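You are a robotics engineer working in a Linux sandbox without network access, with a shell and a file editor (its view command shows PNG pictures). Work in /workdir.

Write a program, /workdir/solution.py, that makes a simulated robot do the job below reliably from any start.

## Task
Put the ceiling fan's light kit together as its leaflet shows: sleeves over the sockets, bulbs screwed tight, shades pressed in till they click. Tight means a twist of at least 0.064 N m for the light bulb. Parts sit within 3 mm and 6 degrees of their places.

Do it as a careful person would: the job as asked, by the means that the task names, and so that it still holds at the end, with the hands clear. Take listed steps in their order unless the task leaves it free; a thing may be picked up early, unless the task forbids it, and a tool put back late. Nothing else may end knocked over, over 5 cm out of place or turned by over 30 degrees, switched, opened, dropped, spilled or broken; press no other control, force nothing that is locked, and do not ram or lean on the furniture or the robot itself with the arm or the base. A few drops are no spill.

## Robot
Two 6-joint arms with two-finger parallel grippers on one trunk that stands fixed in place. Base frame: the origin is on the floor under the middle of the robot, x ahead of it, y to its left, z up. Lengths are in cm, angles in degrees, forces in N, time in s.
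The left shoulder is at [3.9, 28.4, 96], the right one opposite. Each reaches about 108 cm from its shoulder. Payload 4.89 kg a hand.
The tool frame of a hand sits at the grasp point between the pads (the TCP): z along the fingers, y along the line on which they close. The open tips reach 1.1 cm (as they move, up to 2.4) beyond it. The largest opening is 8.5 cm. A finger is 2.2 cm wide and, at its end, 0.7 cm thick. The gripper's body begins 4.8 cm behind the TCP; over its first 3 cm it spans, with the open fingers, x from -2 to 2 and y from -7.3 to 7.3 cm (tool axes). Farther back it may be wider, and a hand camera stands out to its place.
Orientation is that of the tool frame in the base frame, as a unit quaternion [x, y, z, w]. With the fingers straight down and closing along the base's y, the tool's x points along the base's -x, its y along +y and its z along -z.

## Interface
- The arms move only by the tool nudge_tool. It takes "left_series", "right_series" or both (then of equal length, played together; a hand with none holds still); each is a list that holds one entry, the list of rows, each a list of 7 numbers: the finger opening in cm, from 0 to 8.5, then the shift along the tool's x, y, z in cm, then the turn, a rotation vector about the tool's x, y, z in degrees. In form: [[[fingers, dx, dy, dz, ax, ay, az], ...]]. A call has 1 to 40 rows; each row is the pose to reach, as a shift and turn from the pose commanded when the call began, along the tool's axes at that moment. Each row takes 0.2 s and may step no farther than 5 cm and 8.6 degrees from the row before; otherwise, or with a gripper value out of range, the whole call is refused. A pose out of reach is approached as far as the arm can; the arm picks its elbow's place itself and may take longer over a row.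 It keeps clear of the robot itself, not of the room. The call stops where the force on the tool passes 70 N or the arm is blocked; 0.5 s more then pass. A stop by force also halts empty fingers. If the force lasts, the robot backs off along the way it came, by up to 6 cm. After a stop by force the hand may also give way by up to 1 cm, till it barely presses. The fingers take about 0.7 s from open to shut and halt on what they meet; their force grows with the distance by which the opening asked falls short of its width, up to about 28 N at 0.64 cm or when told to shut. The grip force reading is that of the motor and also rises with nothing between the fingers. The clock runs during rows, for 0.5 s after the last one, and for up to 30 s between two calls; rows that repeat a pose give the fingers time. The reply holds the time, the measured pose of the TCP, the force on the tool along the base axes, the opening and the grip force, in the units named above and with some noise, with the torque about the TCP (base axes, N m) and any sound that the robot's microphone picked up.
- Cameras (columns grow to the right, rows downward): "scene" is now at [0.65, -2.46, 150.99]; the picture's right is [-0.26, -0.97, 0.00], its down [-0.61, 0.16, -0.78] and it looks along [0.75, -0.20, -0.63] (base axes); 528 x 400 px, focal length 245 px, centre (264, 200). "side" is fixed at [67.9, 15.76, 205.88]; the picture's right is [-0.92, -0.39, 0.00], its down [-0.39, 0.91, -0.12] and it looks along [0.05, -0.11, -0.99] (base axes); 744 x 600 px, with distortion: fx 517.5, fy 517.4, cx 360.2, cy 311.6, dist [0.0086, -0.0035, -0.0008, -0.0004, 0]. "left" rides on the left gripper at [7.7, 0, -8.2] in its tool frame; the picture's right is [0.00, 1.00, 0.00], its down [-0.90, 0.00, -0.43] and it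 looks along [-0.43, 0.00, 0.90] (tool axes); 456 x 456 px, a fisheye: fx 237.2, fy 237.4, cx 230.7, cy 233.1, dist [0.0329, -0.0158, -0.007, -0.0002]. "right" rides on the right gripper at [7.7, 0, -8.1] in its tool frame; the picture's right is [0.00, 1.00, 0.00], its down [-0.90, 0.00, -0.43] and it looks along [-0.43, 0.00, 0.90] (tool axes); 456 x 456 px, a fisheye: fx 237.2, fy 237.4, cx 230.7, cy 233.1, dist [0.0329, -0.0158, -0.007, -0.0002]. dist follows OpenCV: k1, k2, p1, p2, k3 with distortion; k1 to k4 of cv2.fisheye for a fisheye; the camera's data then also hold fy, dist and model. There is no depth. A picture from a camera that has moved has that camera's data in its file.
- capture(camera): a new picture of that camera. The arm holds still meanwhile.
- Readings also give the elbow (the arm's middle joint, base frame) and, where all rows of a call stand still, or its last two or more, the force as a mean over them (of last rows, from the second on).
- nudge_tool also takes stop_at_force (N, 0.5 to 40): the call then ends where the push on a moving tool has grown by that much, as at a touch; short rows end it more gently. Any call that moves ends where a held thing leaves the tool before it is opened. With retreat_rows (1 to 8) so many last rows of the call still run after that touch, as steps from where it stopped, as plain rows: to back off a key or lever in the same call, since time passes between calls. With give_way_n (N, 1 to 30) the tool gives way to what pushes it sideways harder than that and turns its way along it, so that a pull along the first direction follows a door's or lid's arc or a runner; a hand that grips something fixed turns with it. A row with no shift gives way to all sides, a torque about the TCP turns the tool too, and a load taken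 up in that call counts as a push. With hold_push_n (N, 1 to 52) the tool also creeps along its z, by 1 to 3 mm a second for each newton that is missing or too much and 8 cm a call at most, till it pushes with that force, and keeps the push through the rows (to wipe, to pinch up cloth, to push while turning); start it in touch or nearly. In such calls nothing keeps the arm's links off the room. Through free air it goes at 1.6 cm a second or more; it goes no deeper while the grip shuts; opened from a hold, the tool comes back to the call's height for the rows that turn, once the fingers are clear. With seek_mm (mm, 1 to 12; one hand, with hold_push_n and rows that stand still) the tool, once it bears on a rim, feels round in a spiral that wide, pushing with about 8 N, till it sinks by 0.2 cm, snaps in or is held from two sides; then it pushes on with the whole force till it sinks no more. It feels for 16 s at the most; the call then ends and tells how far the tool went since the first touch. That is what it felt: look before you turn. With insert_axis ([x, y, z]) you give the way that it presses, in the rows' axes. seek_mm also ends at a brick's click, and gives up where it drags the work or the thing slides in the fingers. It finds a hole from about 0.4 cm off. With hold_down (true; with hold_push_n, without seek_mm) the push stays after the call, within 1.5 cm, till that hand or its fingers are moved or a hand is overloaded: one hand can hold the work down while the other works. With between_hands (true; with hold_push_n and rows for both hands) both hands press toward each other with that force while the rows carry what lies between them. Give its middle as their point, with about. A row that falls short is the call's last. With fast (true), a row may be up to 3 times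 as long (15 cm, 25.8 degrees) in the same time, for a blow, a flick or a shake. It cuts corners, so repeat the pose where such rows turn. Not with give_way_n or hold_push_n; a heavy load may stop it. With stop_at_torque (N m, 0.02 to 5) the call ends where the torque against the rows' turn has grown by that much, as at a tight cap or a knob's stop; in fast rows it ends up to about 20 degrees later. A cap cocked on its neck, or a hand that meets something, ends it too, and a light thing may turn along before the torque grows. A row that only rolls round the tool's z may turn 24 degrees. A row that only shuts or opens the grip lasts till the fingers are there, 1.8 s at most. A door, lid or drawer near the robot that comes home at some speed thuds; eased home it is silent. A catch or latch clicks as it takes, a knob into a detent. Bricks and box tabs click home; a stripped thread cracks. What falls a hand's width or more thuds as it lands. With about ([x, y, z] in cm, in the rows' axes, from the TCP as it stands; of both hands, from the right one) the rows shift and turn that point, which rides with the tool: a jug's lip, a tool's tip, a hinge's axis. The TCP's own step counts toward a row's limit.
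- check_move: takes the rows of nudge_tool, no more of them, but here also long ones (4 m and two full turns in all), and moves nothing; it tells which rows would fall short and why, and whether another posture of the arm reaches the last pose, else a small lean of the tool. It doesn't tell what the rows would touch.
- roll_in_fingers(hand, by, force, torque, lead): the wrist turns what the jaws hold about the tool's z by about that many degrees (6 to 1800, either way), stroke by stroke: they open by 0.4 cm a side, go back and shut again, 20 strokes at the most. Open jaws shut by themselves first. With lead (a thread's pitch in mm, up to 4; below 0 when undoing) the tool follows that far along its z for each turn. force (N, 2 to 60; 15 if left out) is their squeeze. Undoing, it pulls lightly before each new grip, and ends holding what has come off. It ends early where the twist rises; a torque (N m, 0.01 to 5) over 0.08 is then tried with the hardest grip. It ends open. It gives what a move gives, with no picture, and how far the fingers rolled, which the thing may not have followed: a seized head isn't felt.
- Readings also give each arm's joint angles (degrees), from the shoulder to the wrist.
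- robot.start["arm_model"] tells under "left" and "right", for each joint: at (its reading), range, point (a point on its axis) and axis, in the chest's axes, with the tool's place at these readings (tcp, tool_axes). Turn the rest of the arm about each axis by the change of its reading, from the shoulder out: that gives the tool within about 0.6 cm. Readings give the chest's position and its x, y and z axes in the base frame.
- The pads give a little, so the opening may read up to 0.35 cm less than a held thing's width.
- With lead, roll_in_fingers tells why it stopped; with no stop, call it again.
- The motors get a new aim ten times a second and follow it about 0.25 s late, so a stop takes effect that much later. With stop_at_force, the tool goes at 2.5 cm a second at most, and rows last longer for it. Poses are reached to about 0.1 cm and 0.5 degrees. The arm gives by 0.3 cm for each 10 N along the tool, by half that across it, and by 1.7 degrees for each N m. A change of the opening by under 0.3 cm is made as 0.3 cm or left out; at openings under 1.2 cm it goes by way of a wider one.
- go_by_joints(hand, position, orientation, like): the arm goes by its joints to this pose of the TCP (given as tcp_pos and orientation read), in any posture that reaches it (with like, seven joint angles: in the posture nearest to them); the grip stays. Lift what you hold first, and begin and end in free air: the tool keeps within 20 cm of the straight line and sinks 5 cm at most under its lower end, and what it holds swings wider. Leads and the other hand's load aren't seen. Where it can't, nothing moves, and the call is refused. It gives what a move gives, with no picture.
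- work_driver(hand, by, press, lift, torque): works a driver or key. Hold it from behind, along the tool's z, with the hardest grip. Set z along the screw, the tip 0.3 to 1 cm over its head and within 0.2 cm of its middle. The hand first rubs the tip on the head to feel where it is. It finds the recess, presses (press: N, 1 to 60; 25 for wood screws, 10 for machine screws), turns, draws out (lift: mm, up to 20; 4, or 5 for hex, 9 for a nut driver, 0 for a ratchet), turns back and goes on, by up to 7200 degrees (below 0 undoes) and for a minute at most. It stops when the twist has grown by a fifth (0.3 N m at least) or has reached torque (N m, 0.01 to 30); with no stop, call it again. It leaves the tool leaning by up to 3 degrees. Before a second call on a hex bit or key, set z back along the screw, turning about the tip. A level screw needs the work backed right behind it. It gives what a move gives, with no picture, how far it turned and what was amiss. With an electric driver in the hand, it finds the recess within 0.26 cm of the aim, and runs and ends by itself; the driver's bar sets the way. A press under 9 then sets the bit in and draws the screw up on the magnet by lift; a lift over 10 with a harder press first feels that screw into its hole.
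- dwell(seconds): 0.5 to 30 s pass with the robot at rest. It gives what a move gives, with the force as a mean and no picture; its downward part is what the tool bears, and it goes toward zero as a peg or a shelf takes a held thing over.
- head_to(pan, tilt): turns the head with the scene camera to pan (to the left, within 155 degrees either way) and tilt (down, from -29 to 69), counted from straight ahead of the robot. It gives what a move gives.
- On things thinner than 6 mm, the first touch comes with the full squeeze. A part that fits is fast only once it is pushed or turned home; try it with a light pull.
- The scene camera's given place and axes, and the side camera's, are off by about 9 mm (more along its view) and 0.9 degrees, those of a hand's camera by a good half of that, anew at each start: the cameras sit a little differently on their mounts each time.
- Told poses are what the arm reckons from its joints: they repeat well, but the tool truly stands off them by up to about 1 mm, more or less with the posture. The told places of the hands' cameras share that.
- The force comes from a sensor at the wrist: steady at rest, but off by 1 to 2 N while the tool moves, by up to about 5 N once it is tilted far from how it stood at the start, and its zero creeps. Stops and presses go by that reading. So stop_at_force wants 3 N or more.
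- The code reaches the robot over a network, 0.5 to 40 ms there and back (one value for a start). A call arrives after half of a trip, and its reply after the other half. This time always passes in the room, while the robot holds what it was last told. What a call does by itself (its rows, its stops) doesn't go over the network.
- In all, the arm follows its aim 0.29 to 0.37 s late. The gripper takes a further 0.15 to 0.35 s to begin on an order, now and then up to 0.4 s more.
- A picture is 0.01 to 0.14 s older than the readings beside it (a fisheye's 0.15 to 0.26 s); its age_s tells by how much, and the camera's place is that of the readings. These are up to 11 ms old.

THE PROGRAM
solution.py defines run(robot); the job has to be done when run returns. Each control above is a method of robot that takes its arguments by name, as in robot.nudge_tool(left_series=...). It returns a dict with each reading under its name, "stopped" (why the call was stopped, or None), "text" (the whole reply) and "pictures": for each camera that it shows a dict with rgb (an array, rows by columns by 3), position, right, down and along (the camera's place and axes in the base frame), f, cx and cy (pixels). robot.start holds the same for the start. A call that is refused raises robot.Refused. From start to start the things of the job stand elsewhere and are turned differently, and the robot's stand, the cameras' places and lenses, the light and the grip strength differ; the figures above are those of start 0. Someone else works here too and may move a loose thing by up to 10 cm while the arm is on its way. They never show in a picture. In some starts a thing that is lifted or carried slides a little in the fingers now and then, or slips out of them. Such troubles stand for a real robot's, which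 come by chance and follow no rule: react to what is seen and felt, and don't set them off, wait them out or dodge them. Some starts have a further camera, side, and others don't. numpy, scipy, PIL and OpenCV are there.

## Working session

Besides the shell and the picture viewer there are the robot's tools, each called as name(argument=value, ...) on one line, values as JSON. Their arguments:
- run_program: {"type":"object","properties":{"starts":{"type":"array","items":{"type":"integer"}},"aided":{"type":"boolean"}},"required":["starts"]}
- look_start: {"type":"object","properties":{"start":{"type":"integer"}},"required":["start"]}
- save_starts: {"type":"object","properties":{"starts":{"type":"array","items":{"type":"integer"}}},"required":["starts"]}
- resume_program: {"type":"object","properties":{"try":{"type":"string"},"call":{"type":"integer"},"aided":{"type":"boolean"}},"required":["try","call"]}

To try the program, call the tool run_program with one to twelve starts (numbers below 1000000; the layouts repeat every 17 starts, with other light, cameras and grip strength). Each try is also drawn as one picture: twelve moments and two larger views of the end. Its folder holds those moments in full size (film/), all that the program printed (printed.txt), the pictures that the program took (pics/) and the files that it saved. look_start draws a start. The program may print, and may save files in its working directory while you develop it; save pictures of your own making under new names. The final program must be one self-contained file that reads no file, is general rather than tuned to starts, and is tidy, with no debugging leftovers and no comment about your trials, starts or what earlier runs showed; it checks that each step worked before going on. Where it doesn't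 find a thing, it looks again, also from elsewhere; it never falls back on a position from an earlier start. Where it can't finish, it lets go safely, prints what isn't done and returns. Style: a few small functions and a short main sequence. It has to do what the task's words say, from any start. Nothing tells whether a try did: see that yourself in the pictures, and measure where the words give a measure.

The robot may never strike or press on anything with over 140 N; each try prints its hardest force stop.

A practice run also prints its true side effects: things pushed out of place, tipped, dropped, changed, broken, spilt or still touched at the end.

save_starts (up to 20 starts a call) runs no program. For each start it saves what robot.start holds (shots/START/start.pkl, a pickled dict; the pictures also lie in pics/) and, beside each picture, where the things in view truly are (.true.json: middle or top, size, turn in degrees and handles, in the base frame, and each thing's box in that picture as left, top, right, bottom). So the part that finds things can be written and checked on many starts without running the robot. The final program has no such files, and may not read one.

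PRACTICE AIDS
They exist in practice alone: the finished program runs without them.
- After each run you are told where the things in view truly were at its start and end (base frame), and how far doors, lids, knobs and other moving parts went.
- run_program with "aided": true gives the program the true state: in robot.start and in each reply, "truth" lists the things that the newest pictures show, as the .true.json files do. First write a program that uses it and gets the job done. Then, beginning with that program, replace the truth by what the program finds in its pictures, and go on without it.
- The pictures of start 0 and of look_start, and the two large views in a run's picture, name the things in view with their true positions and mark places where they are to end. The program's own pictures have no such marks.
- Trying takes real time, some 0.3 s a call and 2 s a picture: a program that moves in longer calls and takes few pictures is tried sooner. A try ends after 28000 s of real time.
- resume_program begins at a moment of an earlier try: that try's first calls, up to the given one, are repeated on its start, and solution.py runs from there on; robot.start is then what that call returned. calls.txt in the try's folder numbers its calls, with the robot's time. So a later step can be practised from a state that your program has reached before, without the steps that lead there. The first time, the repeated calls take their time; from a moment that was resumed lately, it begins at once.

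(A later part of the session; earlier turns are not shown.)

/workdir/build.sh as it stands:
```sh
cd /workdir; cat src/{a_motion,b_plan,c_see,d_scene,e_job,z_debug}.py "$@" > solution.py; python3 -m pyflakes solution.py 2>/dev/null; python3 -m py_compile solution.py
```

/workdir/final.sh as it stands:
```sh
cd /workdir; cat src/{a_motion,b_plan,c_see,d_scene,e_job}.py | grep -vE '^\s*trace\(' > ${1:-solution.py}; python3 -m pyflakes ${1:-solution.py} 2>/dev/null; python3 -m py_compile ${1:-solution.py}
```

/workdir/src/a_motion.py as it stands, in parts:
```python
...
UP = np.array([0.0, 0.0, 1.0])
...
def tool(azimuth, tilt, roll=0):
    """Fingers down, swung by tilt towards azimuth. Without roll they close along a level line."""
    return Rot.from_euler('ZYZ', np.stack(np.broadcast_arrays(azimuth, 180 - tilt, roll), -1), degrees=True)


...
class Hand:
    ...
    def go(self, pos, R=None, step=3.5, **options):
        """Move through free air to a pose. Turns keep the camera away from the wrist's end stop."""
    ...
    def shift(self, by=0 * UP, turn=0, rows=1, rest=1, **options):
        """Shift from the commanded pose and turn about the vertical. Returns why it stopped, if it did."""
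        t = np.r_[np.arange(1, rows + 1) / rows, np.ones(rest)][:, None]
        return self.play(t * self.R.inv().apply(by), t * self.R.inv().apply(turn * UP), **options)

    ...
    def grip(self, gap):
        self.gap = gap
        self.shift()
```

run_program(starts=[84,85,86,87,88,102,1003,20011,345678,777])

```text
start 84: the program ran to its end; ended at 1061 s after 507 calls; force stops 0; side effects: none; picture: runs/050_start84/film.png
truly, at the start (base frame, cm): fan light fitter middle [87.8, -14.4, 89.6], turned -121.0 degrees; socket sleeve middle [73.2, 16.1, 87.5], turned -8.0 degrees; socket sleeve middle [80.1, 13.9, 87.5], turned 29.0 degrees; socket sleeve middle [86.8, 10.9, 87.5], turned -31.0 degrees; light bulb middle [76.9, 4.5, 90.5], turned -2.0 degrees; bell shade middle [76.8, -36.5, 90.2], turned -13.0 degrees; light bulb middle [83.4, 4.2, 90.5], turned -2.0 degrees; bell shade middle [95.2, -40.3, 90.2], turned 10.0 degrees; light bulb middle [89.9, 4.0, 90.5], turned -2.0 degrees; bell shade middle [88.3, -55.2, 90.2], turned 0.0 degrees
truly, at the end (base frame, cm): fan light fitter middle [87.8, -14.3, 89.6], turned -122.0 degrees; socket sleeve middle [93.1, -17.5, 91.5], turned -42.0 degrees; socket sleeve middle [86.4, -5.1, 91.5], turned 4.0 degrees; socket sleeve middle [78.9, -17.1, 91.5], turned -36.0 degrees; light bulb middle [93.1, -17.5, 96.0], turned 45.0 degrees; bell shade middle [93.1, -17.5, 94.2], turned 6.0 degrees; light bulb middle [86.3, -5.0, 96.0], turned 26.0 degrees; bell shade middle [78.9, -17.1, 94.2], turned 34.0 degrees; light bulb middle [78.9, -17.1, 96.0], turned 40.0 degrees; bell shade middle [86.3, -5.0, 94.2], turned -3.0 degrees
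truly, parts that move: hall chest first right drawer slides from 0 (shut) to 300 (open) mm: 0 at the start, 0 to 0 on the way, 0 at the end; hall chest first centre drawer slides from 0 (shut) to 300 (open) mm: 0 at the start, 0 to 0 on the way, 0 at the end; hall chest first left drawer slides from 0 (shut) to 300 (open) mm: 0 at the start, 0 to 0 on the way, 0 at the end; hall chest second centre drawer slides from 0 (shut) to 300 (open) mm: 0 at the start, 0 to 0 on the way, 0 at the end; hall chest second left drawer slides from 0 (shut) to 300 (open) mm: 0 at the start, 0 to 0 on the way, 0 at the end; hall chest second right drawer slides from 0 (shut) to 300 (open) mm: 0 at the start, 0 to 0 on the way, 0 at the end
sleeve 1: the sleeve is not where it was
bulb 1: tight with 0.32 N m
bulb 2: tight with 0.27 N m
bulb 3: tight with 0.27 N m
The light kit is together.

start 85: the program ran to its end; ended at 1143 s after 529 calls; force stops 0; side effects: none; picture: runs/050_start85/film.png
truly, at the start (base frame, cm): fan light fitter middle [81.9, -18.0, 89.6], turned -102.0 degrees; socket sleeve middle [71.0, 16.3, 87.5], turned -15.0 degrees; socket sleeve middle [69.5, 10.3, 87.5], turned -11.0 degrees; socket sleeve middle [100.6, 15.0, 87.5], turned -28.0 degrees; light bulb middle [71.6, 3.9, 90.5], turned -9.0 degrees; bell shade middle [74.9, -38.2, 90.2], turned 5.0 degrees; light bulb middle [78.0, 2.9, 90.5], turned -9.0 degrees; bell shade middle [94.4, -37.1, 90.2], turned -7.0 degrees; light bulb middle [84.4, 1.8, 90.5], turned -9.0 degrees; bell shade middle [74.6, -53.0, 90.2], turned -26.0 degrees; light kit leaflet middle [84.9, 38.7, 99.1], turned -90.0 degrees; bulb holder middle [78.0, 2.9, 86.9], turned -99.0 degrees
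truly, at the end (base frame, cm): fan light fitter middle [81.6, -17.9, 89.6], turned -106.0 degrees; socket sleeve middle [77.7, -9.4, 91.5], turned -27.0 degrees; socket sleeve middle [87.5, -19.7, 91.5], turned 53.0 degrees; socket sleeve middle [73.8, -23.1, 91.5], turned -35.0 degrees; light bulb middle [87.5, -19.6, 96.0], turned 70.0 degrees; bell shade middle [87.5, -19.6, 94.2], turned 70.0 degrees; light bulb middle [77.7, -9.4, 96.0], turned 70.0 degrees; bell shade middle [73.7, -23.0, 94.2], turned 8.0 degrees; light bulb middle [73.7, -23.0, 96.0], turned 37.0 degrees; bell shade middle [77.7, -9.4, 94.2], turned -34.0 degrees
truly, parts that move: hall chest first right drawer slides from 0 (shut) to 300 (open) mm: 0 at the start, 0 to 0 on the way, 0 at the end; hall chest first centre drawer slides from 0 (shut) to 300 (open) mm: 0 at the start, 0 to 0 on the way, 0 at the end; hall chest first left drawer slides from 0 (shut) to 300 (open) mm: 0 at the start, 0 to 0 on the way, 0 at the end; hall chest second centre drawer slides from 0 (shut) to 300 (open) mm: 0 at the start, 0 to 0 on the way, 0 at the end; hall chest second left drawer slides from 0 (shut) to 300 (open) mm: 0 at the start, 0 to 0 on the way, 0 at the end; hall chest second right drawer slides from 0 (shut) to 300 (open) mm: 0 at the start, 0 to 0 on the way, 0 at the end
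sleeve 3: the sleeve is not where it was
bulb 1: tight with 0.19 N m
bulb 2: tight with 0.19 N m
bulb 3: tight with 0.19 N m
The light kit is together.

start 86: the program ran to its end; ended at 1090 s after 500 calls; force stops 0; side effects: none; picture: runs/050_start86/film.png
truly, at the start (base frame, cm): fan light fitter middle [84.1, -13.6, 89.6], turned -102.0 degrees; socket sleeve middle [69.7, 12.2, 87.5], turned -14.0 degrees; socket sleeve middle [82.3, 12.7, 87.5], turned 2.0 degrees; socket sleeve middle [92.2, 12.8, 87.5], turned -8.0 degrees; light bulb middle [75.5, 4.6, 90.5], turned -5.0 degrees; bell shade middle [73.1, -37.7, 90.2], turned 11.0 degrees; light bulb middle [82.0, 4.0, 90.5], turned -5.0 degrees; bell shade middle [88.4, -35.6, 90.2], turned 12.0 degrees; light bulb middle [88.5, 3.5, 90.5], turned -5.0 degrees; bell shade middle [80.3, -51.0, 90.2], turned 4.0 degrees; bulb holder middle [82.0, 4.0, 86.9], turned -95.0 degrees
truly, at the end (base frame, cm): fan light fitter middle [84.0, -13.8, 89.6], turned -108.0 degrees; socket sleeve middle [89.9, -15.6, 91.5], turned -12.0 degrees; socket sleeve middle [80.4, -5.2, 91.5], turned -7.0 degrees; socket sleeve middle [76.1, -18.7, 91.5], turned -79.0 degrees; light bulb middle [89.9, -15.7, 96.0], turned 62.0 degrees; bell shade middle [89.9, -15.7, 94.2], turned 54.0 degrees; light bulb middle [80.4, -5.2, 96.0], turned 56.0 degrees; bell shade middle [76.1, -18.7, 94.2], turned 20.0 degrees; light bulb middle [76.1, -18.7, 96.0], turned 59.0 degrees; bell shade middle [80.4, -5.2, 94.2], turned 3.0 degrees
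truly, parts that move: hall chest first centre drawer slides from 0 (shut) to 300 (open) mm: 0 at the start, 0 to 0 on the way, 0 at the end; hall chest first right drawer slides from 0 (shut) to 300 (open) mm: 0 at the start, 0 to 0 on the way, 0 at the end; hall chest first left drawer slides from 0 (shut) to 300 (open) mm: 0 at the start, 0 to 0 on the way, 0 at the end; hall chest second centre drawer slides from 0 (shut) to 300 (open) mm: 0 at the start, 0 to 0 on the way, 0 at the end; hall chest second right drawer slides from 0 (shut) to 300 (open) mm: 0 at the start, 0 to 0 on the way, 0 at the end
bulb 1: tight with 0.20 N m
bulb 2: tight with 0.19 N m
bulb 3: tight with 0.23 N m
The light kit is together.

start 87: the program ran to its end; ended at 1018 s after 504 calls; force stops 0; side effects: none; picture: runs/050_start87/film.png
truly, at the start (base frame, cm): fan light fitter middle [86.8, -18.2, 89.6], turned -95.0 degrees; socket sleeve middle [83.3, 6.7, 87.5], turned -29.0 degrees; socket sleeve middle [75.3, 7.3, 87.5], turned 18.0 degrees; socket sleeve middle [88.9, 9.5, 87.5], turned 13.0 degrees; light bulb middle [69.9, -0.9, 90.5], turned -2.0 degrees; bell shade middle [75.1, -38.1, 90.2], turned 4.0 degrees; light bulb middle [76.4, -1.1, 90.5], turned -2.0 degrees; bell shade middle [92.2, -37.3, 90.2], turned 17.0 degrees; light bulb middle [82.9, -1.3, 90.5], turned -2.0 degrees; bell shade middle [83.0, -52.3, 90.2], turned 12.0 degrees; bulb holder middle [76.4, -1.1, 86.9], turned -92.0 degrees
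truly, at the end (base frame, cm): fan light fitter middle [86.4, -17.8, 89.6], turned -93.0 degrees; socket sleeve middle [80.8, -10.4, 91.5], turned -63.0 degrees; socket sleeve middle [92.6, -18.1, 91.5], turned 22.0 degrees; socket sleeve middle [80.0, -24.5, 91.5], turned -4.0 degrees; light bulb middle [92.6, -18.1, 96.0], turned 64.0 degrees; bell shade middle [92.6, -18.1, 94.2], turned 47.0 degrees; light bulb middle [80.7, -10.3, 96.0], turned 63.0 degrees; bell shade middle [80.7, -10.3, 94.2], turned 33.0 degrees; light bulb middle [80.0, -24.5, 96.0], turned 50.0 degrees; bell shade middle [80.0, -24.5, 94.2], turned 38.0 degrees
truly, parts that move: hall chest first right drawer slides from 0 (shut) to 300 (open) mm: 0 at the start, 0 to 0 on the way, 0 at the end; hall chest first centre drawer slides from 0 (shut) to 300 (open) mm: 0 at the start, 0 to 0 on the way, 0 at the end; hall chest first left drawer slides from 0 (shut) to 300 (open) mm: 0 at the start, 0 to 0 on the way, 0 at the end; hall chest second centre drawer slides from 0 (shut) to 300 (open) mm: 0 at the start, 0 to 0 on the way, 0 at the end; hall chest second right drawer slides from 0 (shut) to 300 (open) mm: 0 at the start, 0 to 0 on the way, 0 at the end
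bulb 1: tight with 0.26 N m
bulb 2: tight with 0.19 N m
bulb 3: tight with 0.28 N m
shade 2: the shade is not where it was
The light kit is together.

start 88: the program ran to its end; ended at 1073 s after 533 calls; force stops 0; side effects: none; picture: runs/050_start88/film.png
truly, at the start (base frame, cm): fan light fitter middle [87.0, -13.4, 89.6], turned -59.0 degrees; socket sleeve middle [69.4, 16.3, 87.5], turned 24.0 degrees; socket sleeve middle [82.2, 14.8, 87.5], turned -16.0 degrees; socket sleeve middle [90.6, 12.8, 87.5], turned -35.0 degrees; light bulb middle [71.3, 5.4, 90.5], turned -2.0 degrees; bell shade middle [73.5, -35.1, 90.2], turned 19.0 degrees; light bulb middle [77.8, 5.2, 90.5], turned -2.0 degrees; bell shade middle [96.5, -37.7, 90.2], turned -9.0 degrees; light bulb middle [84.3, 5.0, 90.5], turned -2.0 degrees; bell shade middle [93.7, -54.8, 90.2], turned 2.0 degrees; bulb holder middle [77.8, 5.2, 86.9], turned -92.0 degrees
truly, at the end (base frame, cm): fan light fitter middle [87.5, -13.9, 89.6], turned -61.0 degrees; socket sleeve middle [92.8, -10.8, 91.5], turned 31.0 degrees; socket sleeve middle [85.7, -23.0, 91.5], turned -38.0 degrees; socket sleeve middle [78.7, -10.7, 91.5], turned -96.0 degrees; light bulb middle [92.9, -10.8, 96.0], turned 43.0 degrees; bell shade middle [92.9, -10.8, 94.2], turned 20.0 degrees; light bulb middle [85.6, -23.0, 96.0], turned 76.0 degrees; bell shade middle [78.7, -10.7, 94.2], turned -8.0 degrees; light bulb middle [78.7, -10.7, 96.0], turned 43.0 degrees; bell shade middle [85.6, -23.0, 94.2], turned 32.0 degrees
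truly, parts that move: hall chest first right drawer slides from 0 (shut) to 300 (open) mm: 0 at the start, 0 to 0 on the way, 0 at the end; hall chest first centre drawer slides from 0 (shut) to 300 (open) mm: 0 at the start, 0 to 0 on the way, 0 at the end; hall chest first left drawer slides from 0 (shut) to 300 (open) mm: 0 at the start, 0 to 0 on the way, 0 at the end; hall chest second centre drawer slides from 0 (shut) to 300 (open) mm: 0 at the start, 0 to 0 on the way, 0 at the end; hall chest second left drawer slides from 0 (shut) to 300 (open) mm: 0 at the start, 0 to 0 on the way, 0 at the end; hall chest second right drawer slides from 0 (shut) to 300 (open) mm: 0 at the start, 0 to 0 on the way, 0 at the end
sleeve 1: the sleeve is not where it was
bulb 1: tight with 0.26 N m
bulb 2: tight with 0.25 N m
bulb 3: tight with 0.19 N m
The light kit is together.

start 102: the program ran to its end; ended at 1186 s after 553 calls; force stops 0; side effects: none; picture: runs/050_start102/film.png
truly, at the start (base frame, cm): fan light fitter middle [81.9, -18.0, 89.6], turned -102.0 degrees; socket sleeve middle [71.0, 16.3, 87.5], turned -15.0 degrees; socket sleeve middle [69.5, 10.3, 87.5], turned -11.0 degrees; socket sleeve middle [100.6, 15.0, 87.5], turned -28.0 degrees; light bulb middle [71.6, 3.9, 90.5], turned -9.0 degrees; bell shade middle [74.9, -38.2, 90.2], turned 5.0 degrees; light bulb middle [78.0, 2.9, 90.5], turned -9.0 degrees; bell shade middle [94.4, -37.1, 90.2], turned -7.0 degrees; light bulb middle [84.4, 1.8, 90.5], turned -9.0 degrees; bell shade middle [74.6, -53.0, 90.2], turned -26.0 degrees; bulb holder middle [78.0, 2.9, 86.9], turned -99.0 degrees; light kit leaflet middle [84.9, 38.7, 99.1], turned -90.0 degrees
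truly, at the end (base frame, cm): fan light fitter middle [81.6, -18.3, 89.6], turned -102.0 degrees; socket sleeve middle [77.2, -10.0, 91.5], turned -23.0 degrees; socket sleeve middle [87.7, -19.6, 91.5], turned 56.0 degrees; socket sleeve middle [74.2, -24.0, 91.5], turned -45.0 degrees; light bulb middle [87.7, -19.6, 96.0], turned 74.0 degrees; bell shade middle [87.7, -19.6, 94.2], turned 60.0 degrees; light bulb middle [77.2, -10.1, 96.0], turned 68.0 degrees; bell shade middle [74.2, -23.9, 94.2], turned 7.0 degrees; light bulb middle [74.2, -23.9, 96.0], turned 33.0 degrees; bell shade middle [77.2, -10.1, 94.2], turned -30.0 degrees
truly, parts that move: hall chest first right drawer slides from 0 (shut) to 300 (open) mm: 0 at the start, 0 to 0 on the way, 0 at the end; hall chest first centre drawer slides from 0 (shut) to 300 (open) mm: 0 at the start, 0 to 0 on the way, 0 at the end; hall chest first left drawer slides from 0 (shut) to 300 (open) mm: 0 at the start, 0 to 0 on the way, 0 at the end; hall chest second centre drawer slides from 0 (shut) to 300 (open) mm: 0 at the start, 0 to 0 on the way, 0 at the end; hall chest second left drawer slides from 0 (shut) to 300 (open) mm: 0 at the start, 0 to 0 on the way, 0 at the end; hall chest second right drawer slides from 0 (shut) to 300 (open) mm: 0 at the start, 0 to 0 on the way, 0 at the end
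sleeve 3: the sleeve is not where it was
bulb 1: tight with 0.23 N m
bulb 2: tight with 0.27 N m
bulb 3: tight with 0.26 N m
The light kit is together.

start 1003: the program ran to its end; ended at 1223 s after 567 calls; force stops 0; side effects: none; picture: runs/050_start1003/film.png
truly, at the start (base frame, cm): fan light fitter middle [81.9, -18.0, 89.6], turned -102.0 degrees; socket sleeve middle [71.0, 16.3, 87.5], turned -15.0 degrees; socket sleeve middle [69.5, 10.3, 87.5], turned -11.0 degrees; socket sleeve middle [100.6, 15.0, 87.5], turned -28.0 degrees; light bulb middle [71.6, 3.9, 90.5], turned -9.0 degrees; bell shade middle [74.9, -38.2, 90.2], turned 5.0 degrees; light bulb middle [78.0, 2.9, 90.5], turned -9.0 degrees; bell shade middle [94.4, -37.1, 90.2], turned -7.0 degrees; light bulb middle [84.4, 1.8, 90.5], turned -9.0 degrees; bell shade middle [74.6, -53.0, 90.2], turned -26.0 degrees; light kit leaflet middle [84.9, 38.7, 99.1], turned -90.0 degrees; bulb holder middle [78.0, 2.9, 86.9], turned -99.0 degrees
truly, at the end (base frame, cm): fan light fitter middle [82.1, -18.0, 89.6], turned -102.0 degrees; socket sleeve middle [77.8, -9.8, 91.5], turned -24.0 degrees; socket sleeve middle [88.2, -19.3, 91.5], turned 57.0 degrees; socket sleeve middle [74.7, -23.7, 91.5], turned -51.0 degrees; light bulb middle [88.2, -19.3, 96.0], turned 75.0 degrees; bell shade middle [88.2, -19.3, 94.2], turned 65.0 degrees; light bulb middle [77.7, -9.8, 96.0], turned 74.0 degrees; bell shade middle [74.7, -23.7, 94.2], turned 12.0 degrees; light bulb middle [74.7, -23.7, 96.0], turned 40.0 degrees; bell shade middle [77.7, -9.8, 94.2], turned -29.0 degrees
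truly, parts that move: hall chest first right drawer slides from 0 (shut) to 300 (open) mm: 0 at the start, 0 to 0 on the way, 0 at the end; hall chest first centre drawer slides from 0 (shut) to 300 (open) mm: 0 at the start, 0 to 0 on the way, 0 at the end; hall chest first left drawer slides from 0 (shut) to 300 (open) mm: 0 at the start, 0 to 0 on the way, 0 at the end; hall chest second centre drawer slides from 0 (shut) to 300 (open) mm: 0 at the start, 0 to 0 on the way, 0 at the end; hall chest second left drawer slides from 0 (shut) to 300 (open) mm: 0 at the start, 0 to 0 on the way, 0 at the end; hall chest second right drawer slides from 0 (shut) to 300 (open) mm: 0 at the start, 0 to 0 on the way, 0 at the end
sleeve 3: the sleeve is not in the fingers
bulb 1: tight with 0.18 N m
bulb 2: tight with 0.18 N m
bulb 3: tight with 0.21 N m
The light kit is together.

start 20011: the program ran to its end; ended at 1083 s after 505 calls; force stops 0; side effects: none; picture: runs/050_start20011/film.png
truly, at the start (base frame, cm): fan light fitter middle [86.8, -18.2, 89.6], turned -95.0 degrees; socket sleeve middle [83.3, 6.7, 87.5], turned -29.0 degrees; socket sleeve middle [75.3, 7.3, 87.5], turned 18.0 degrees; socket sleeve middle [88.9, 9.5, 87.5], turned 13.0 degrees; light bulb middle [69.9, -0.9, 90.5], turned -2.0 degrees; bell shade middle [75.1, -38.1, 90.2], turned 4.0 degrees; light bulb middle [76.4, -1.1, 90.5], turned -2.0 degrees; bell shade middle [92.2, -37.3, 90.2], turned 17.0 degrees; light bulb middle [82.9, -1.3, 90.5], turned -2.0 degrees; bell shade middle [83.0, -52.3, 90.2], turned 12.0 degrees
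truly, at the end (base frame, cm): fan light fitter middle [86.8, -17.9, 89.6], turned -95.0 degrees; socket sleeve middle [81.4, -10.4, 91.5], turned -66.0 degrees; socket sleeve middle [92.9, -18.4, 91.5], turned 17.0 degrees; socket sleeve middle [80.1, -24.5, 91.5], turned -6.0 degrees; light bulb middle [93.0, -18.4, 96.0], turned 59.0 degrees; bell shade middle [93.0, -18.4, 94.2], turned 45.0 degrees; light bulb middle [81.3, -10.3, 96.0], turned 75.0 degrees; bell shade middle [80.1, -24.5, 94.2], turned 32.0 degrees; light bulb middle [80.1, -24.5, 96.0], turned 122.0 degrees; bell shade middle [81.3, -10.3, 94.2], turned 13.0 degrees
truly, parts that move: hall chest first right drawer slides from 0 (shut) to 300 (open) mm: 0 at the start, 0 to 0 on the way, 0 at the end; hall chest first centre drawer slides from 0 (shut) to 300 (open) mm: 0 at the start, 0 to 0 on the way, 0 at the end; hall chest first left drawer slides from 0 (shut) to 300 (open) mm: 0 at the start, 0 to 0 on the way, 0 at the end; hall chest second centre drawer slides from 0 (shut) to 300 (open) mm: 0 at the start, 0 to 0 on the way, 0 at the end; hall chest second right drawer slides from 0 (shut) to 300 (open) mm: 0 at the start, 0 to 0 on the way, 0 at the end
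bulb 1: tight with 0.17 N m
bulb 2: tight with 0.18 N m
bulb 3: tight with 0.21 N m
The light kit is together.

start 345678: the program ran to its end; ended at 1074 s after 503 calls; force stops 0; side effects: none; picture: runs/050_start345678/film.png
truly, at the start (base frame, cm): fan light fitter middle [81.9, -18.0, 89.6], turned -102.0 degrees; socket sleeve middle [71.0, 16.3, 87.5], turned -15.0 degrees; socket sleeve middle [69.5, 10.3, 87.5], turned -11.0 degrees; socket sleeve middle [100.6, 15.0, 87.5], turned -28.0 degrees; light bulb middle [71.6, 3.9, 90.5], turned -9.0 degrees; bell shade middle [74.9, -38.2, 90.2], turned 5.0 degrees; light bulb middle [78.0, 2.9, 90.5], turned -9.0 degrees; bell shade middle [94.4, -37.1, 90.2], turned -7.0 degrees; light bulb middle [84.4, 1.8, 90.5], turned -9.0 degrees; bell shade middle [74.6, -53.0, 90.2], turned -26.0 degrees
truly, at the end (base frame, cm): fan light fitter middle [81.4, -18.2, 89.6], turned -101.0 degrees; socket sleeve middle [76.8, -10.1, 91.5], turned -23.0 degrees; socket sleeve middle [87.5, -19.4, 91.5], turned 59.0 degrees; socket sleeve middle [74.1, -23.9, 91.5], turned -45.0 degrees; light bulb middle [87.5, -19.4, 96.0], turned 75.0 degrees; bell shade middle [87.5, -19.4, 94.2], turned 58.0 degrees; light bulb middle [76.9, -10.0, 96.0], turned 72.0 degrees; bell shade middle [74.1, -24.0, 94.2], turned 9.0 degrees; light bulb middle [74.1, -24.0, 96.0], turned 36.0 degrees; bell shade middle [76.9, -10.0, 94.2], turned -29.0 degrees
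truly, parts that move: hall chest first right drawer slides from 0 (shut) to 300 (open) mm: 0 at the start, 0 to 0 on the way, 0 at the end; hall chest first centre drawer slides from 0 (shut) to 300 (open) mm: 0 at the start, 0 to 0 on the way, 0 at the end; hall chest first left drawer slides from 0 (shut) to 300 (open) mm: 0 at the start, 0 to 0 on the way, 0 at the end; hall chest second centre drawer slides from 0 (shut) to 300 (open) mm: 0 at the start, 0 to 0 on the way, 0 at the end; hall chest second left drawer slides from 0 (shut) to 300 (open) mm: 0 at the start, 0 to 0 on the way, 0 at the end; hall chest second right drawer slides from 0 (shut) to 300 (open) mm: 0 at the start, 0 to 0 on the way, 0 at the end
bulb 1: tight with 0.27 N m
bulb 2: tight with 0.26 N m
bulb 3: tight with 0.27 N m
The light kit is together.

start 777: the program ran to its end; ended at 976 s after 488 calls; force stops 0; side effects: none; picture: runs/050_start777/film.png
truly, at the start (base frame, cm): fan light fitter middle [81.3, -18.0, 89.6], turned -78.0 degrees; socket sleeve middle [69.6, 13.3, 87.5], turned 0.0 degrees; socket sleeve middle [74.5, 15.9, 87.5], turned 12.0 degrees; socket sleeve middle [92.6, 13.2, 87.5], turned -38.0 degrees; light bulb middle [73.6, 3.4, 90.5], turned -12.0 degrees; bell shade middle [74.9, -36.8, 90.2], turned 2.0 degrees; light bulb middle [80.0, 2.1, 90.5], turned -12.0 degrees; bell shade middle [92.9, -37.3, 90.2], turned -9.0 degrees; light bulb middle [86.4, 0.8, 90.5], turned -12.0 degrees; bell shade middle [85.1, -55.0, 90.2], turned -24.0 degrees
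truly, at the end (base frame, cm): fan light fitter middle [81.5, -18.1, 89.6], turned -78.0 degrees; socket sleeve middle [87.5, -16.8, 91.5], turned -7.0 degrees; socket sleeve middle [74.1, -12.5, 91.5], turned -7.0 degrees; socket sleeve middle [77.1, -26.3, 91.5], turned -111.0 degrees; light bulb middle [87.6, -16.8, 96.0], turned 75.0 degrees; bell shade middle [87.6, -16.8, 94.2], turned 51.0 degrees; light bulb middle [74.0, -12.5, 96.0], turned 75.0 degrees; bell shade middle [77.1, -26.4, 94.2], turned 7.0 degrees; light bulb middle [77.1, -26.4, 96.0], turned 37.0 degrees; bell shade middle [74.0, -12.5, 94.2], turned -9.0 degrees
truly, parts that move: hall chest first right drawer slides from 0 (shut) to 300 (open) mm: 0 at the start, 0 to 0 on the way, 0 at the end; hall chest first centre drawer slides from 0 (shut) to 300 (open) mm: 0 at the start, 0 to 0 on the way, 0 at the end; hall chest first left drawer slides from 0 (shut) to 300 (open) mm: 0 at the start, 0 to 0 on the way, 0 at the end; hall chest second centre drawer slides from 0 (shut) to 300 (open) mm: 0 at the start, 0 to 0 on the way, 0 at the end; hall chest second left drawer slides from 0 (shut) to 300 (open) mm: 0 at the start, 0 to 0 on the way, 0 at the end; hall chest second right drawer slides from 0 (shut) to 300 (open) mm: 0 at the start, 0 to 0 on the way, 0 at the end
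bulb 1: tight with 0.26 N m
bulb 2: tight with 0.24 N m
bulb 3: tight with 0.19 N m
The light kit is together.
```

```bash
cd /workdir; ls runs/050_start1003/pics | grep png | tr '\n' ' '; echo; grep -n capture runs/050_start1003/calls.txt | cut -d: -f2 | awk '{printf "%s@%s ", $1,$2}'; echo; echo; grep -n capture runs/050_start20011/calls.txt | cut -d: -f2 | awk '{printf "%s@%s ", $1,$2}'; echo; echo;  grep -n capture runs/050_start87/calls.txt | cut -d: -f2 | awk '{printf "%s@%s ", $1,$2}'; cat dev/mont.py
```

```text
000_left.png 000_right.png 000_scene.png 000_side.png 005_right.png 007_right.png 010_right.png 012_right.png 014_right.png 017_right.png 020_right.png 022_right.png 024_right.png 027_right.png 029_right.png 032_right.png 034_right.png 037_right.png 039_right.png 047_right.png 059_right.png 061_right.png 064_right.png 071_right.png 094_right.png 103_right.png 113_left.png 130_right.png 132_right.png 135_right.png 137_right.png 139_right.png 141_right.png 149_left.png 172_right.png 174_right.png 181_right.png 190_right.png 192_right.png 194_right.png 201_right.png 216_right.png 296_right.png 298_right.png 300_right.png 307_right.png 323_right.png 408_right.png 410_right.png 412_right.png 419_right.png 433_right.png 507_right.png 510_right.png 512_right.png 518_right.png 528_right.png 542_right.png 545_right.png 547_right.png 553_right.png 564_right.png 577_right.png 580_right.png 582_right.png 588_right.png 599_right.png 612_right.png 
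4@6.8 6@9.3 8@11.9 10@14.4 12@16.7 14@19.2 16@27.0 18@29.4 20@31.9 22@34.6 24@36.7 26@39.7 28@42.8 30@62.5 32@64.8 38@75.3 47@96.2 49@101.0 51@103.4 57@114.0 76@155.6 84@172.0 92@192.4 107@220.1 109@222.6 111@225.1 113@227.6 115@229.8 117@232.3 124@276.7 144@323.0 146@325.5 152@336.4 160@352.9 162@357.2 164@360.1 170@371.4 184@404.4 258@569.7 260@574.5 262@577.4 268@589.3 283@625.4 364@796.5 366@800.4 368@803.3 374@814.2 388@849.7 458@1006.4 461@1014.6 463@1017.5 469@1028.6 479@1053.1 492@1070.5 495@1076.7 497@1079.6 503@1091.1 513@1116.6 526@1134.1 529@1140.3 531@1143.2 537@1153.7 547@1192.2 560@1209.7 

4@7.3 6@9.9 8@12.6 10@15.1 12@17.5 14@20.0 16@27.6 18@30.2 20@32.7 22@35.5 24@37.6 26@40.7 28@43.9 30@62.3 32@64.7 38@75.0 57@117.3 66@150.3 68@154.4 70@156.8 76@167.4 85@190.0 87@193.6 89@196.2 95@207.6 104@230.1 106@234.4 108@237.3 114@248.5 129@281.8 210@469.4 212@474.3 214@477.2 220@489.0 233@517.4 304@675.9 306@681.8 308@684.8 314@697.7 328@729.8 398@887.1 401@895.1 403@898.1 409@909.2 418@929.8 432@948.8 435@955.2 437@958.1 443@969.6 452@991.6 465@1009.7 468@1016.1 470@1019.0 476@1029.2 485@1050.7 498@1068.6 

4@6.4 6@8.8 8@11.4 10@13.8 12@16.1 14@18.5 16@26.1 18@28.4 20@30.9 22@33.5 24@35.5 26@38.5 28@41.5 30@59.5 32@61.7 38@72.2 47@94.3 49@98.1 51@100.3 57@110.3 66@132.6 68@136.0 70@138.4 76@149.4 85@168.9 87@173.1 89@175.9 95@186.7 110@218.9 181@379.1 183@383.7 185@386.5 191@397.5 206@433.4 279@593.8 281@597.7 283@600.6 289@611.3 303@642.8 374@796.4 377@804.0 379@806.8 385@817.4 394@837.1 407@854.0 410@860.0 412@862.8 415@865.8 421@874.0 423@876.4 425@878.8 427@881.2 429@883.4 431@885.8 433@894.1 435@896.9 441@907.7 450@928.6 463@945.6 466@951.9 468@954.7 474@965.3 484@988.4 497@1005.1 import sys,cv2,numpy as np,pickle
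out=sys.argv[1]; cols=int(sys.argv[2]); sc=float(sys.argv[3]); ims=[]
for f in sys.argv[4:]:
    im=cv2.imread(f) if f.endswith('png') else pickle.load(open(f,'rb'))['pic']['rgb'][:,:,::-1]
    im=cv2.resize(np.ascontiguousarray(im),None,fx=sc,fy=sc,interpolation=cv2.INTER_CUBIC if sc>1 else cv2.INTER_AREA)
    cv2.putText(im,f.split('/')[-1][:-4],(3,16),0,0.55,(0,255,255),1); ims.append(im)
h=max(i.shape[0] for i in ims); w=max(i.shape[1] for i in ims)
ims=[cv2.copyMakeBorder(i,0,h-i.shape[0],0,w-i.shape[1],0) for i in ims]
while len(ims)%cols: ims.append(ims[0]*0)
cv2.imwrite(out,np.vstack([np.hstack(ims[r:r+cols]) for r in range(0,len(ims),cols)]))
```

View /workdir/runs/050_start1003/film.png

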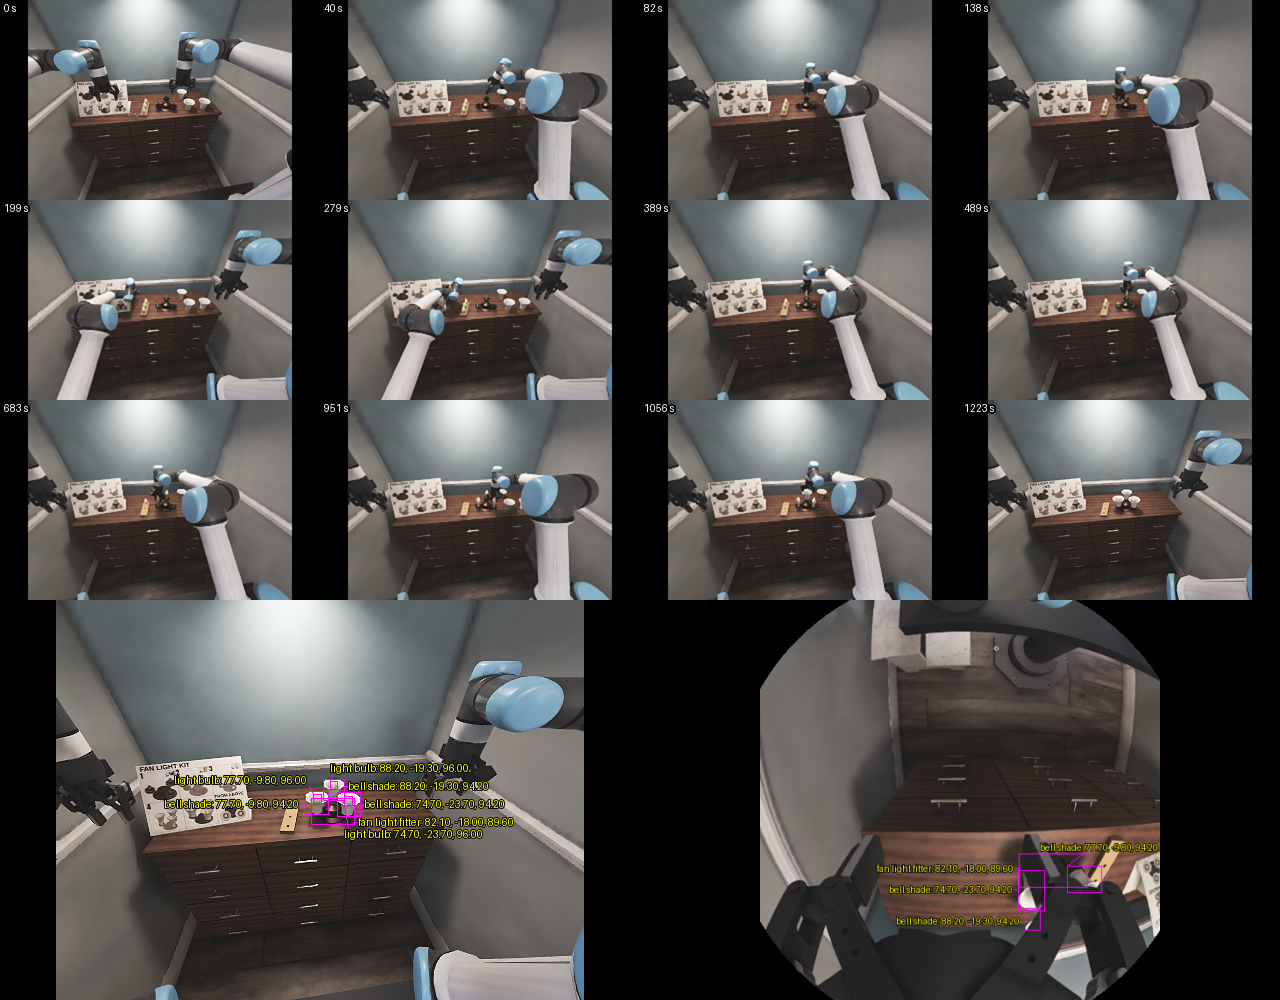

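```bash
cd /workdir; cat > dev/t25.py <<'EOF'
def run(robot):
    right = Hand(robot, 'right'); r = robot.capture(camera='right')
    for t in r['truth']:
        if 'bulb' in t['name'] or 'fitter' in t['name']: print(t['name'], t['centre'], t['yaw'], t.get('tilt'))
    bulb = min((t for t in r['truth'] if t['name'] == 'light bulb'), key=lambda t: np.hypot(*(np.array(t['centre']) - right.pos)[:2]))
    right.gap, R = 5, right.R
    right.go(np.array(bulb['centre']) + [0, 0, 3.05] - R.apply([0, 0, 0.8]), R, step=2)
    right.go(np.array(bulb['centre']) + [0, 0, 0.05] - R.apply([0, 0, 0.8]), R, step=0.5, stop_at_force=6)
    right.grip(2.6); slack, out = right.twist, []
    for k in range(10):
        right.shift(turn=-0.6, about=[0, 0, 0.8]); out.append(round(float(slack - right.twist), 2))
    print('twist per 0.6 degree step', out, right.width)
    right.grip(5); right.shift(5 * UP, rows=4)
    for t in robot.capture(camera='right')['truth']:
        if 'bulb' in t['name'] or 'fitter' in t['name']: print(t['name'], t['centre'], t['yaw'], t.get('tilt'))
EOF
bash build.sh dev/t25.py
```

```text
(no output)
```

resume_program(try="050_start20011", call=398, aided=true)

```text
start 20011: the program ran to its end; ended at 908 s after 17 calls; force stops 0; side effects: none; picture: runs/051_start20011/film.png
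truly, at the start (base frame, cm): fan light fitter middle [86.8, -18.2, 89.6], turned -95.0 degrees; socket sleeve middle [83.3, 6.7, 87.5], turned -29.0 degrees; socket sleeve middle [75.3, 7.3, 87.5], turned 18.0 degrees; socket sleeve middle [88.9, 9.5, 87.5], turned 13.0 degrees; light bulb middle [69.9, -0.9, 90.5], turned -2.0 degrees; bell shade middle [75.1, -38.1, 90.2], turned 4.0 degrees; light bulb middle [76.4, -1.1, 90.5], turned -2.0 degrees; bell shade middle [92.2, -37.3, 90.2], turned 17.0 degrees; light bulb middle [82.9, -1.3, 90.5], turned -2.0 degrees; bell shade middle [83.0, -52.3, 90.2], turned 12.0 degrees
truly, at the end (base frame, cm): fan light fitter middle [86.9, -18.0, 89.6], turned -97.0 degrees; socket sleeve middle [81.7, -10.3, 91.5], turned -68.0 degrees; socket sleeve middle [93.0, -18.7, 91.5], turned 16.0 degrees; socket sleeve middle [80.0, -24.3, 91.5], turned -8.0 degrees; light bulb middle [93.1, -18.7, 96.0], turned 57.0 degrees; bell shade middle [75.1, -38.1, 90.2], turned 4.0 degrees; light bulb middle [81.7, -10.2, 96.0], turned 73.0 degrees; bell shade middle [92.2, -37.3, 90.2], turned 17.0 degrees; light bulb middle [80.0, -24.3, 96.0], turned 120.0 degrees; bell shade middle [83.0, -52.3, 90.2], turned 12.0 degrees; bulb holder middle [76.4, -1.1, 86.9], turned -92.0 degrees; hall chest first right drawer middle [79.9, -45.0, 72.1], slid to 0.0 (shut 0.0, open 30.0); hall chest first centre drawer middle [79.9, -3.0, 72.1], slid to 0.0 (shut 0.0, open 30.0)
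truly, parts that move: hall chest first right drawer slides from 0 (shut) to 300 (open) mm: 0 at the start, 0 to 0 on the way, 0 at the end; hall chest first centre drawer slides from 0 (shut) to 300 (open) mm: 0 at the start, 0 to 0 on the way, 0 at the end; hall chest first left drawer slides from 0 (shut) to 300 (open) mm: 0 at the start, 0 to 0 on the way, 0 at the end; hall chest second centre drawer slides from 0 (shut) to 300 (open) mm: 0 at the start, 0 to 0 on the way, 0 at the end
fan light fitter [86.8, -17.9, 89.6] -95.0 0
light bulb [92.9, -18.5, 96.0] 59.0 0
light bulb [81.3, -10.3, 96.0] 75.0 0
light bulb [80.1, -24.5, 96.0] 122.0 0
bulb holder [76.4, -1.1, 86.9] -92.0 0
twist per 0.6 degree step [0.22, 0.49, 0.53, 0.53, 0.52, 0.49, 0.5, 0.53, 0.53, 0.46] 3.44
fan light fitter [86.9, -18.0, 89.6] -97.0 0
light bulb [93.1, -18.7, 96.0] 57.0 0
light bulb [81.7, -10.2, 96.0] 73.0 0
light bulb [80.0, -24.3, 96.0] 120.0 0
bulb holder [76.4, -1.1, 86.9] -92.0 0
```

```bash
cd /workdir; cat > dev/t26.py <<'EOF'
def run(robot):
    print('left', robot.start['left_tcp_pos'], robot.start['left_finger_gap'])
    for cam in ('scene', 'side', 'left'):
        for t in robot.capture(camera=cam)['truth']:
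            if 'sleeve' in t['name'] or 'leaflet' in t['name']: print(cam, t['name'], t['centre'], t['yaw'], t.get('tilt'))
EOF
bash build.sh dev/t26.py; sed -n 90,104p runs/050_start1003/calls.txt; python3 dev/mont.py /tmp/m.png 4 0.8 runs/050_start1003/pics/{017_right,113_left,141_right,149_left}.png
```

```text
90 190.8 s nudge_tool
91 192.4 s nudge_tool
92 192.4 s capture
93 194.7 s nudge_tool
94 197.1 s nudge_tool
95 198.8 s nudge_tool
96 200.2 s nudge_tool
97 201.9 s nudge_tool
98 203.5 s nudge_tool
99 205.4 s nudge_tool
100 207.4 s nudge_tool
101 208.7 s nudge_tool
102 213.3 s nudge_tool
103 214.6 s nudge_tool
104 215.8 s nudge_tool
```

resume_program(try="050_start1003", call=97, aided=true)

```text
start 1003: the program ran to its end; ended at 202 s after 3 calls; force stops 0; side effects: none; picture: runs/052_start1003/film.png
truly, at the start (base frame, cm): fan light fitter middle [81.9, -18.0, 89.6], turned -102.0 degrees; socket sleeve middle [71.0, 16.3, 87.5], turned -15.0 degrees; socket sleeve middle [69.5, 10.3, 87.5], turned -11.0 degrees; socket sleeve middle [100.6, 15.0, 87.5], turned -28.0 degrees; light bulb middle [71.6, 3.9, 90.5], turned -9.0 degrees; bell shade middle [74.9, -38.2, 90.2], turned 5.0 degrees; light bulb middle [78.0, 2.9, 90.5], turned -9.0 degrees; bell shade middle [94.4, -37.1, 90.2], turned -7.0 degrees; light bulb middle [84.4, 1.8, 90.5], turned -9.0 degrees; bell shade middle [74.6, -53.0, 90.2], turned -26.0 degrees; light kit leaflet middle [84.9, 38.7, 99.1], turned -90.0 degrees; bulb holder middle [78.0, 2.9, 86.9], turned -99.0 degrees
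truly, at the end (base frame, cm): fan light fitter middle [81.9, -18.0, 89.6], turned -102.0 degrees; socket sleeve middle [77.4, -9.8, 91.5], turned -23.0 degrees; socket sleeve middle [88.0, -19.3, 91.5], turned 57.0 degrees; socket sleeve middle [99.5, 23.2, 87.5], turned -28.0 degrees; light bulb middle [71.6, 3.9, 90.5], turned -9.0 degrees; bell shade middle [74.9, -38.2, 90.2], turned 5.0 degrees; light bulb middle [78.0, 2.9, 90.5], turned -9.0 degrees; bell shade middle [94.4, -37.1, 90.2], turned -7.0 degrees; light bulb middle [84.4, 1.8, 90.5], turned -9.0 degrees; bell shade middle [74.6, -53.0, 90.2], turned -26.0 degrees; bulb holder middle [78.0, 2.9, 86.9], turned -99.0 degrees; light kit leaflet middle [86.4, 38.6, 99.1], turned -87.0 degrees; hall chest first centre drawer middle [79.9, -3.0, 72.1], slid to 0.0 (shut 0.0, open 30.0); hall chest first left drawer middle [79.9, 39.0, 72.1], slid to 0.0 (shut 0.0, open 30.0)
truly, parts that move: hall chest first right drawer slides from 0 (shut) to 300 (open) mm: 0 at the start, 0 to 0 on the way, 0 at the end; hall chest first centre drawer slides from 0 (shut) to 300 (open) mm: 0 at the start, 0 to 0 on the way, 0 at the end; hall chest first left drawer slides from 0 (shut) to 300 (open) mm: 0 at the start, 0 to 0 on the way, 0 at the end; hall chest second centre drawer slides from 0 (shut) to 300 (open) mm: 0 at the start, 0 to 0 on the way, 0 at the end; hall chest second left drawer slides from 0 (shut) to 300 (open) mm: 0 at the start, 0 to 0 on the way, 0 at the end
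left [97.38, 14.68, 93.45] 3.15
scene socket sleeve [77.4, -9.8, 91.5] -23.0 0
scene socket sleeve [88.0, -19.3, 91.5] 57.0 0
scene socket sleeve [99.5, 23.2, 87.5] -28.0 0
scene light kit leaflet [86.4, 38.6, 99.1] -87.0 0
side socket sleeve [77.4, -9.8, 91.5] -23.0 0
side socket sleeve [88.0, -19.3, 91.5] 57.0 0
side socket sleeve [99.5, 23.2, 87.5] -28.0 0
side light kit leaflet [86.4, 38.6, 99.1] -87.0 0
left socket sleeve [77.4, -9.8, 91.5] -23.0 0
left socket sleeve [88.0, -19.3, 91.5] 57.0 0
left socket sleeve [99.5, 23.2, 87.5] -28.0 0
left light kit leaflet [86.4, 38.6, 99.1] -87.0 0
```

resume_program(try="050_start1003", call=160, aided=true)

```text
start 1003: the program ran to its end; ended at 353 s after 3 calls; force stops 0; side effects: none; picture: runs/053_start1003/film.png
truly, at the start (base frame, cm): fan light fitter middle [81.9, -18.0, 89.6], turned -102.0 degrees; socket sleeve middle [71.0, 16.3, 87.5], turned -15.0 degrees; socket sleeve middle [69.5, 10.3, 87.5], turned -11.0 degrees; socket sleeve middle [100.6, 15.0, 87.5], turned -28.0 degrees; light bulb middle [71.6, 3.9, 90.5], turned -9.0 degrees; bell shade middle [74.9, -38.2, 90.2], turned 5.0 degrees; light bulb middle [78.0, 2.9, 90.5], turned -9.0 degrees; bell shade middle [94.4, -37.1, 90.2], turned -7.0 degrees; light bulb middle [84.4, 1.8, 90.5], turned -9.0 degrees; bell shade middle [74.6, -53.0, 90.2], turned -26.0 degrees; light kit leaflet middle [84.9, 38.7, 99.1], turned -90.0 degrees; bulb holder middle [78.0, 2.9, 86.9], turned -99.0 degrees
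truly, at the end (base frame, cm): fan light fitter middle [81.9, -18.0, 89.6], turned -102.0 degrees; socket sleeve middle [77.4, -9.8, 91.5], turned -23.0 degrees; socket sleeve middle [88.0, -19.3, 91.5], turned 57.0 degrees; socket sleeve middle [74.5, -23.7, 91.5], turned -51.0 degrees; light bulb middle [71.6, 3.9, 90.5], turned -9.0 degrees; bell shade middle [74.9, -38.2, 90.2], turned 5.0 degrees; light bulb middle [78.0, 2.9, 90.5], turned -9.0 degrees; bell shade middle [94.4, -37.1, 90.2], turned -7.0 degrees; light bulb middle [84.4, 1.8, 90.5], turned -9.0 degrees; bell shade middle [74.6, -53.0, 90.2], turned -26.0 degrees; bulb holder middle [78.0, 2.9, 86.9], turned -99.0 degrees; hall chest first centre drawer middle [79.9, -3.0, 72.1], slid to 0.0 (shut 0.0, open 30.0); hall chest first right drawer middle [79.9, -45.0, 72.1], slid to 0.0 (shut 0.0, open 30.0)
truly, parts that move: hall chest first centre drawer slides from 0 (shut) to 300 (open) mm: 0 at the start, 0 to 0 on the way, 0 at the end; hall chest first left drawer slides from 0 (shut) to 300 (open) mm: 0 at the start, 0 to 0 on the way, 0 at the end; hall chest second left drawer slides from 0 (shut) to 300 (open) mm: 0 at the start, 0 to 0 on the way, 0 at the end; hall chest second centre drawer slides from 0 (shut) to 300 (open) mm: 0 at the start, 0 to 0 on the way, 0 at the end; hall chest first right drawer slides from 0 (shut) to 300 (open) mm: 0 at the start, 0 to 0 on the way, 0 at the end
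left [45.06, 42.02, 119.03] 5.51
scene socket sleeve [77.4, -9.8, 91.5] -23.0 0
scene socket sleeve [88.0, -19.3, 91.5] 57.0 0
scene socket sleeve [74.5, -23.7, 91.5] -51.0 0
side socket sleeve [77.4, -9.8, 91.5] -23.0 0
side socket sleeve [88.0, -19.3, 91.5] 57.0 0
side socket sleeve [74.5, -23.7, 91.5] -51.0 0
left socket sleeve [77.4, -9.8, 91.5] -23.0 0
left socket sleeve [88.0, -19.3, 91.5] 57.0 0
left socket sleeve [74.5, -23.7, 91.5] -51.0 0
```

View /tmp/m.png

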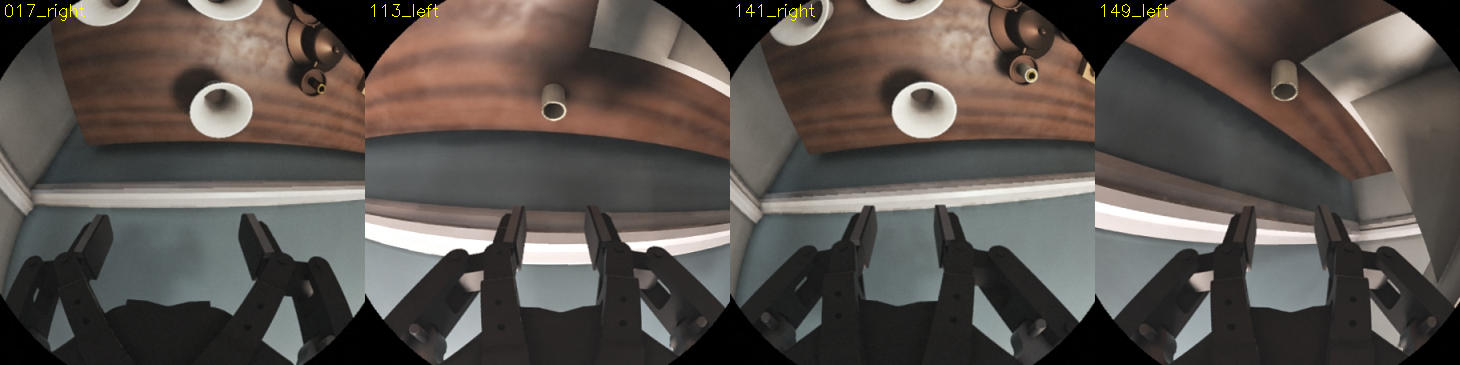

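```bash
cd /workdir; cat > dev/t26.py <<'EOF'
def run(robot):
    right = Hand(robot, 'right'); right.go(np.array([60, 5, 120.]), tool(50, 40))
    robot.head_to(pan=22, tilt=32)
    for cam in ('scene', 'right'):
        for t in robot.capture(camera=cam)['truth']:
            if 'leaflet' in t['name']: print(cam, t['name'], t['centre'], t['yaw'], t.get('tilt'))
EOF
bash build.sh dev/t26.py
```

```text
(no output)
```

resume_program(try="050_start1003", call=160, aided=true)

```text
start 1003: the program ran to its end; ended at 357 s after 4 calls; force stops 0; side effects: none; picture: runs/054_start1003/film.png
truly, at the start (base frame, cm): fan light fitter middle [81.9, -18.0, 89.6], turned -102.0 degrees; socket sleeve middle [71.0, 16.3, 87.5], turned -15.0 degrees; socket sleeve middle [69.5, 10.3, 87.5], turned -11.0 degrees; socket sleeve middle [100.6, 15.0, 87.5], turned -28.0 degrees; light bulb middle [71.6, 3.9, 90.5], turned -9.0 degrees; bell shade middle [74.9, -38.2, 90.2], turned 5.0 degrees; light bulb middle [78.0, 2.9, 90.5], turned -9.0 degrees; bell shade middle [94.4, -37.1, 90.2], turned -7.0 degrees; light bulb middle [84.4, 1.8, 90.5], turned -9.0 degrees; bell shade middle [74.6, -53.0, 90.2], turned -26.0 degrees; light kit leaflet middle [84.9, 38.7, 99.1], turned -90.0 degrees; bulb holder middle [78.0, 2.9, 86.9], turned -99.0 degrees
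truly, at the end (base frame, cm): fan light fitter middle [81.9, -18.0, 89.6], turned -102.0 degrees; socket sleeve middle [77.4, -9.8, 91.5], turned -23.0 degrees; socket sleeve middle [88.0, -19.3, 91.5], turned 57.0 degrees; socket sleeve middle [74.5, -23.7, 91.5], turned -51.0 degrees; light bulb middle [71.6, 3.9, 90.5], turned -9.0 degrees; bell shade middle [74.9, -38.2, 90.2], turned 5.0 degrees; light bulb middle [78.0, 2.9, 90.5], turned -9.0 degrees; bell shade middle [94.4, -37.1, 90.2], turned -7.0 degrees; light bulb middle [84.4, 1.8, 90.5], turned -9.0 degrees; bell shade middle [74.6, -53.0, 90.2], turned -26.0 degrees; bulb holder middle [78.0, 2.9, 86.9], turned -99.0 degrees
truly, parts that move: hall chest first centre drawer slides from 0 (shut) to 300 (open) mm: 0 at the start, 0 to 0 on the way, 0 at the end; hall chest first right drawer slides from 0 (shut) to 300 (open) mm: 0 at the start, 0 to 0 on the way, 0 at the end
```

```bash
cd /workdir; bash final.sh; md5sum solution.py old/final_049.py
```

```text
8408ba8d4974df1d1cb6621e215da6aa  solution.py
8408ba8d4974df1d1cb6621e215da6aa  old/final_049.py
```

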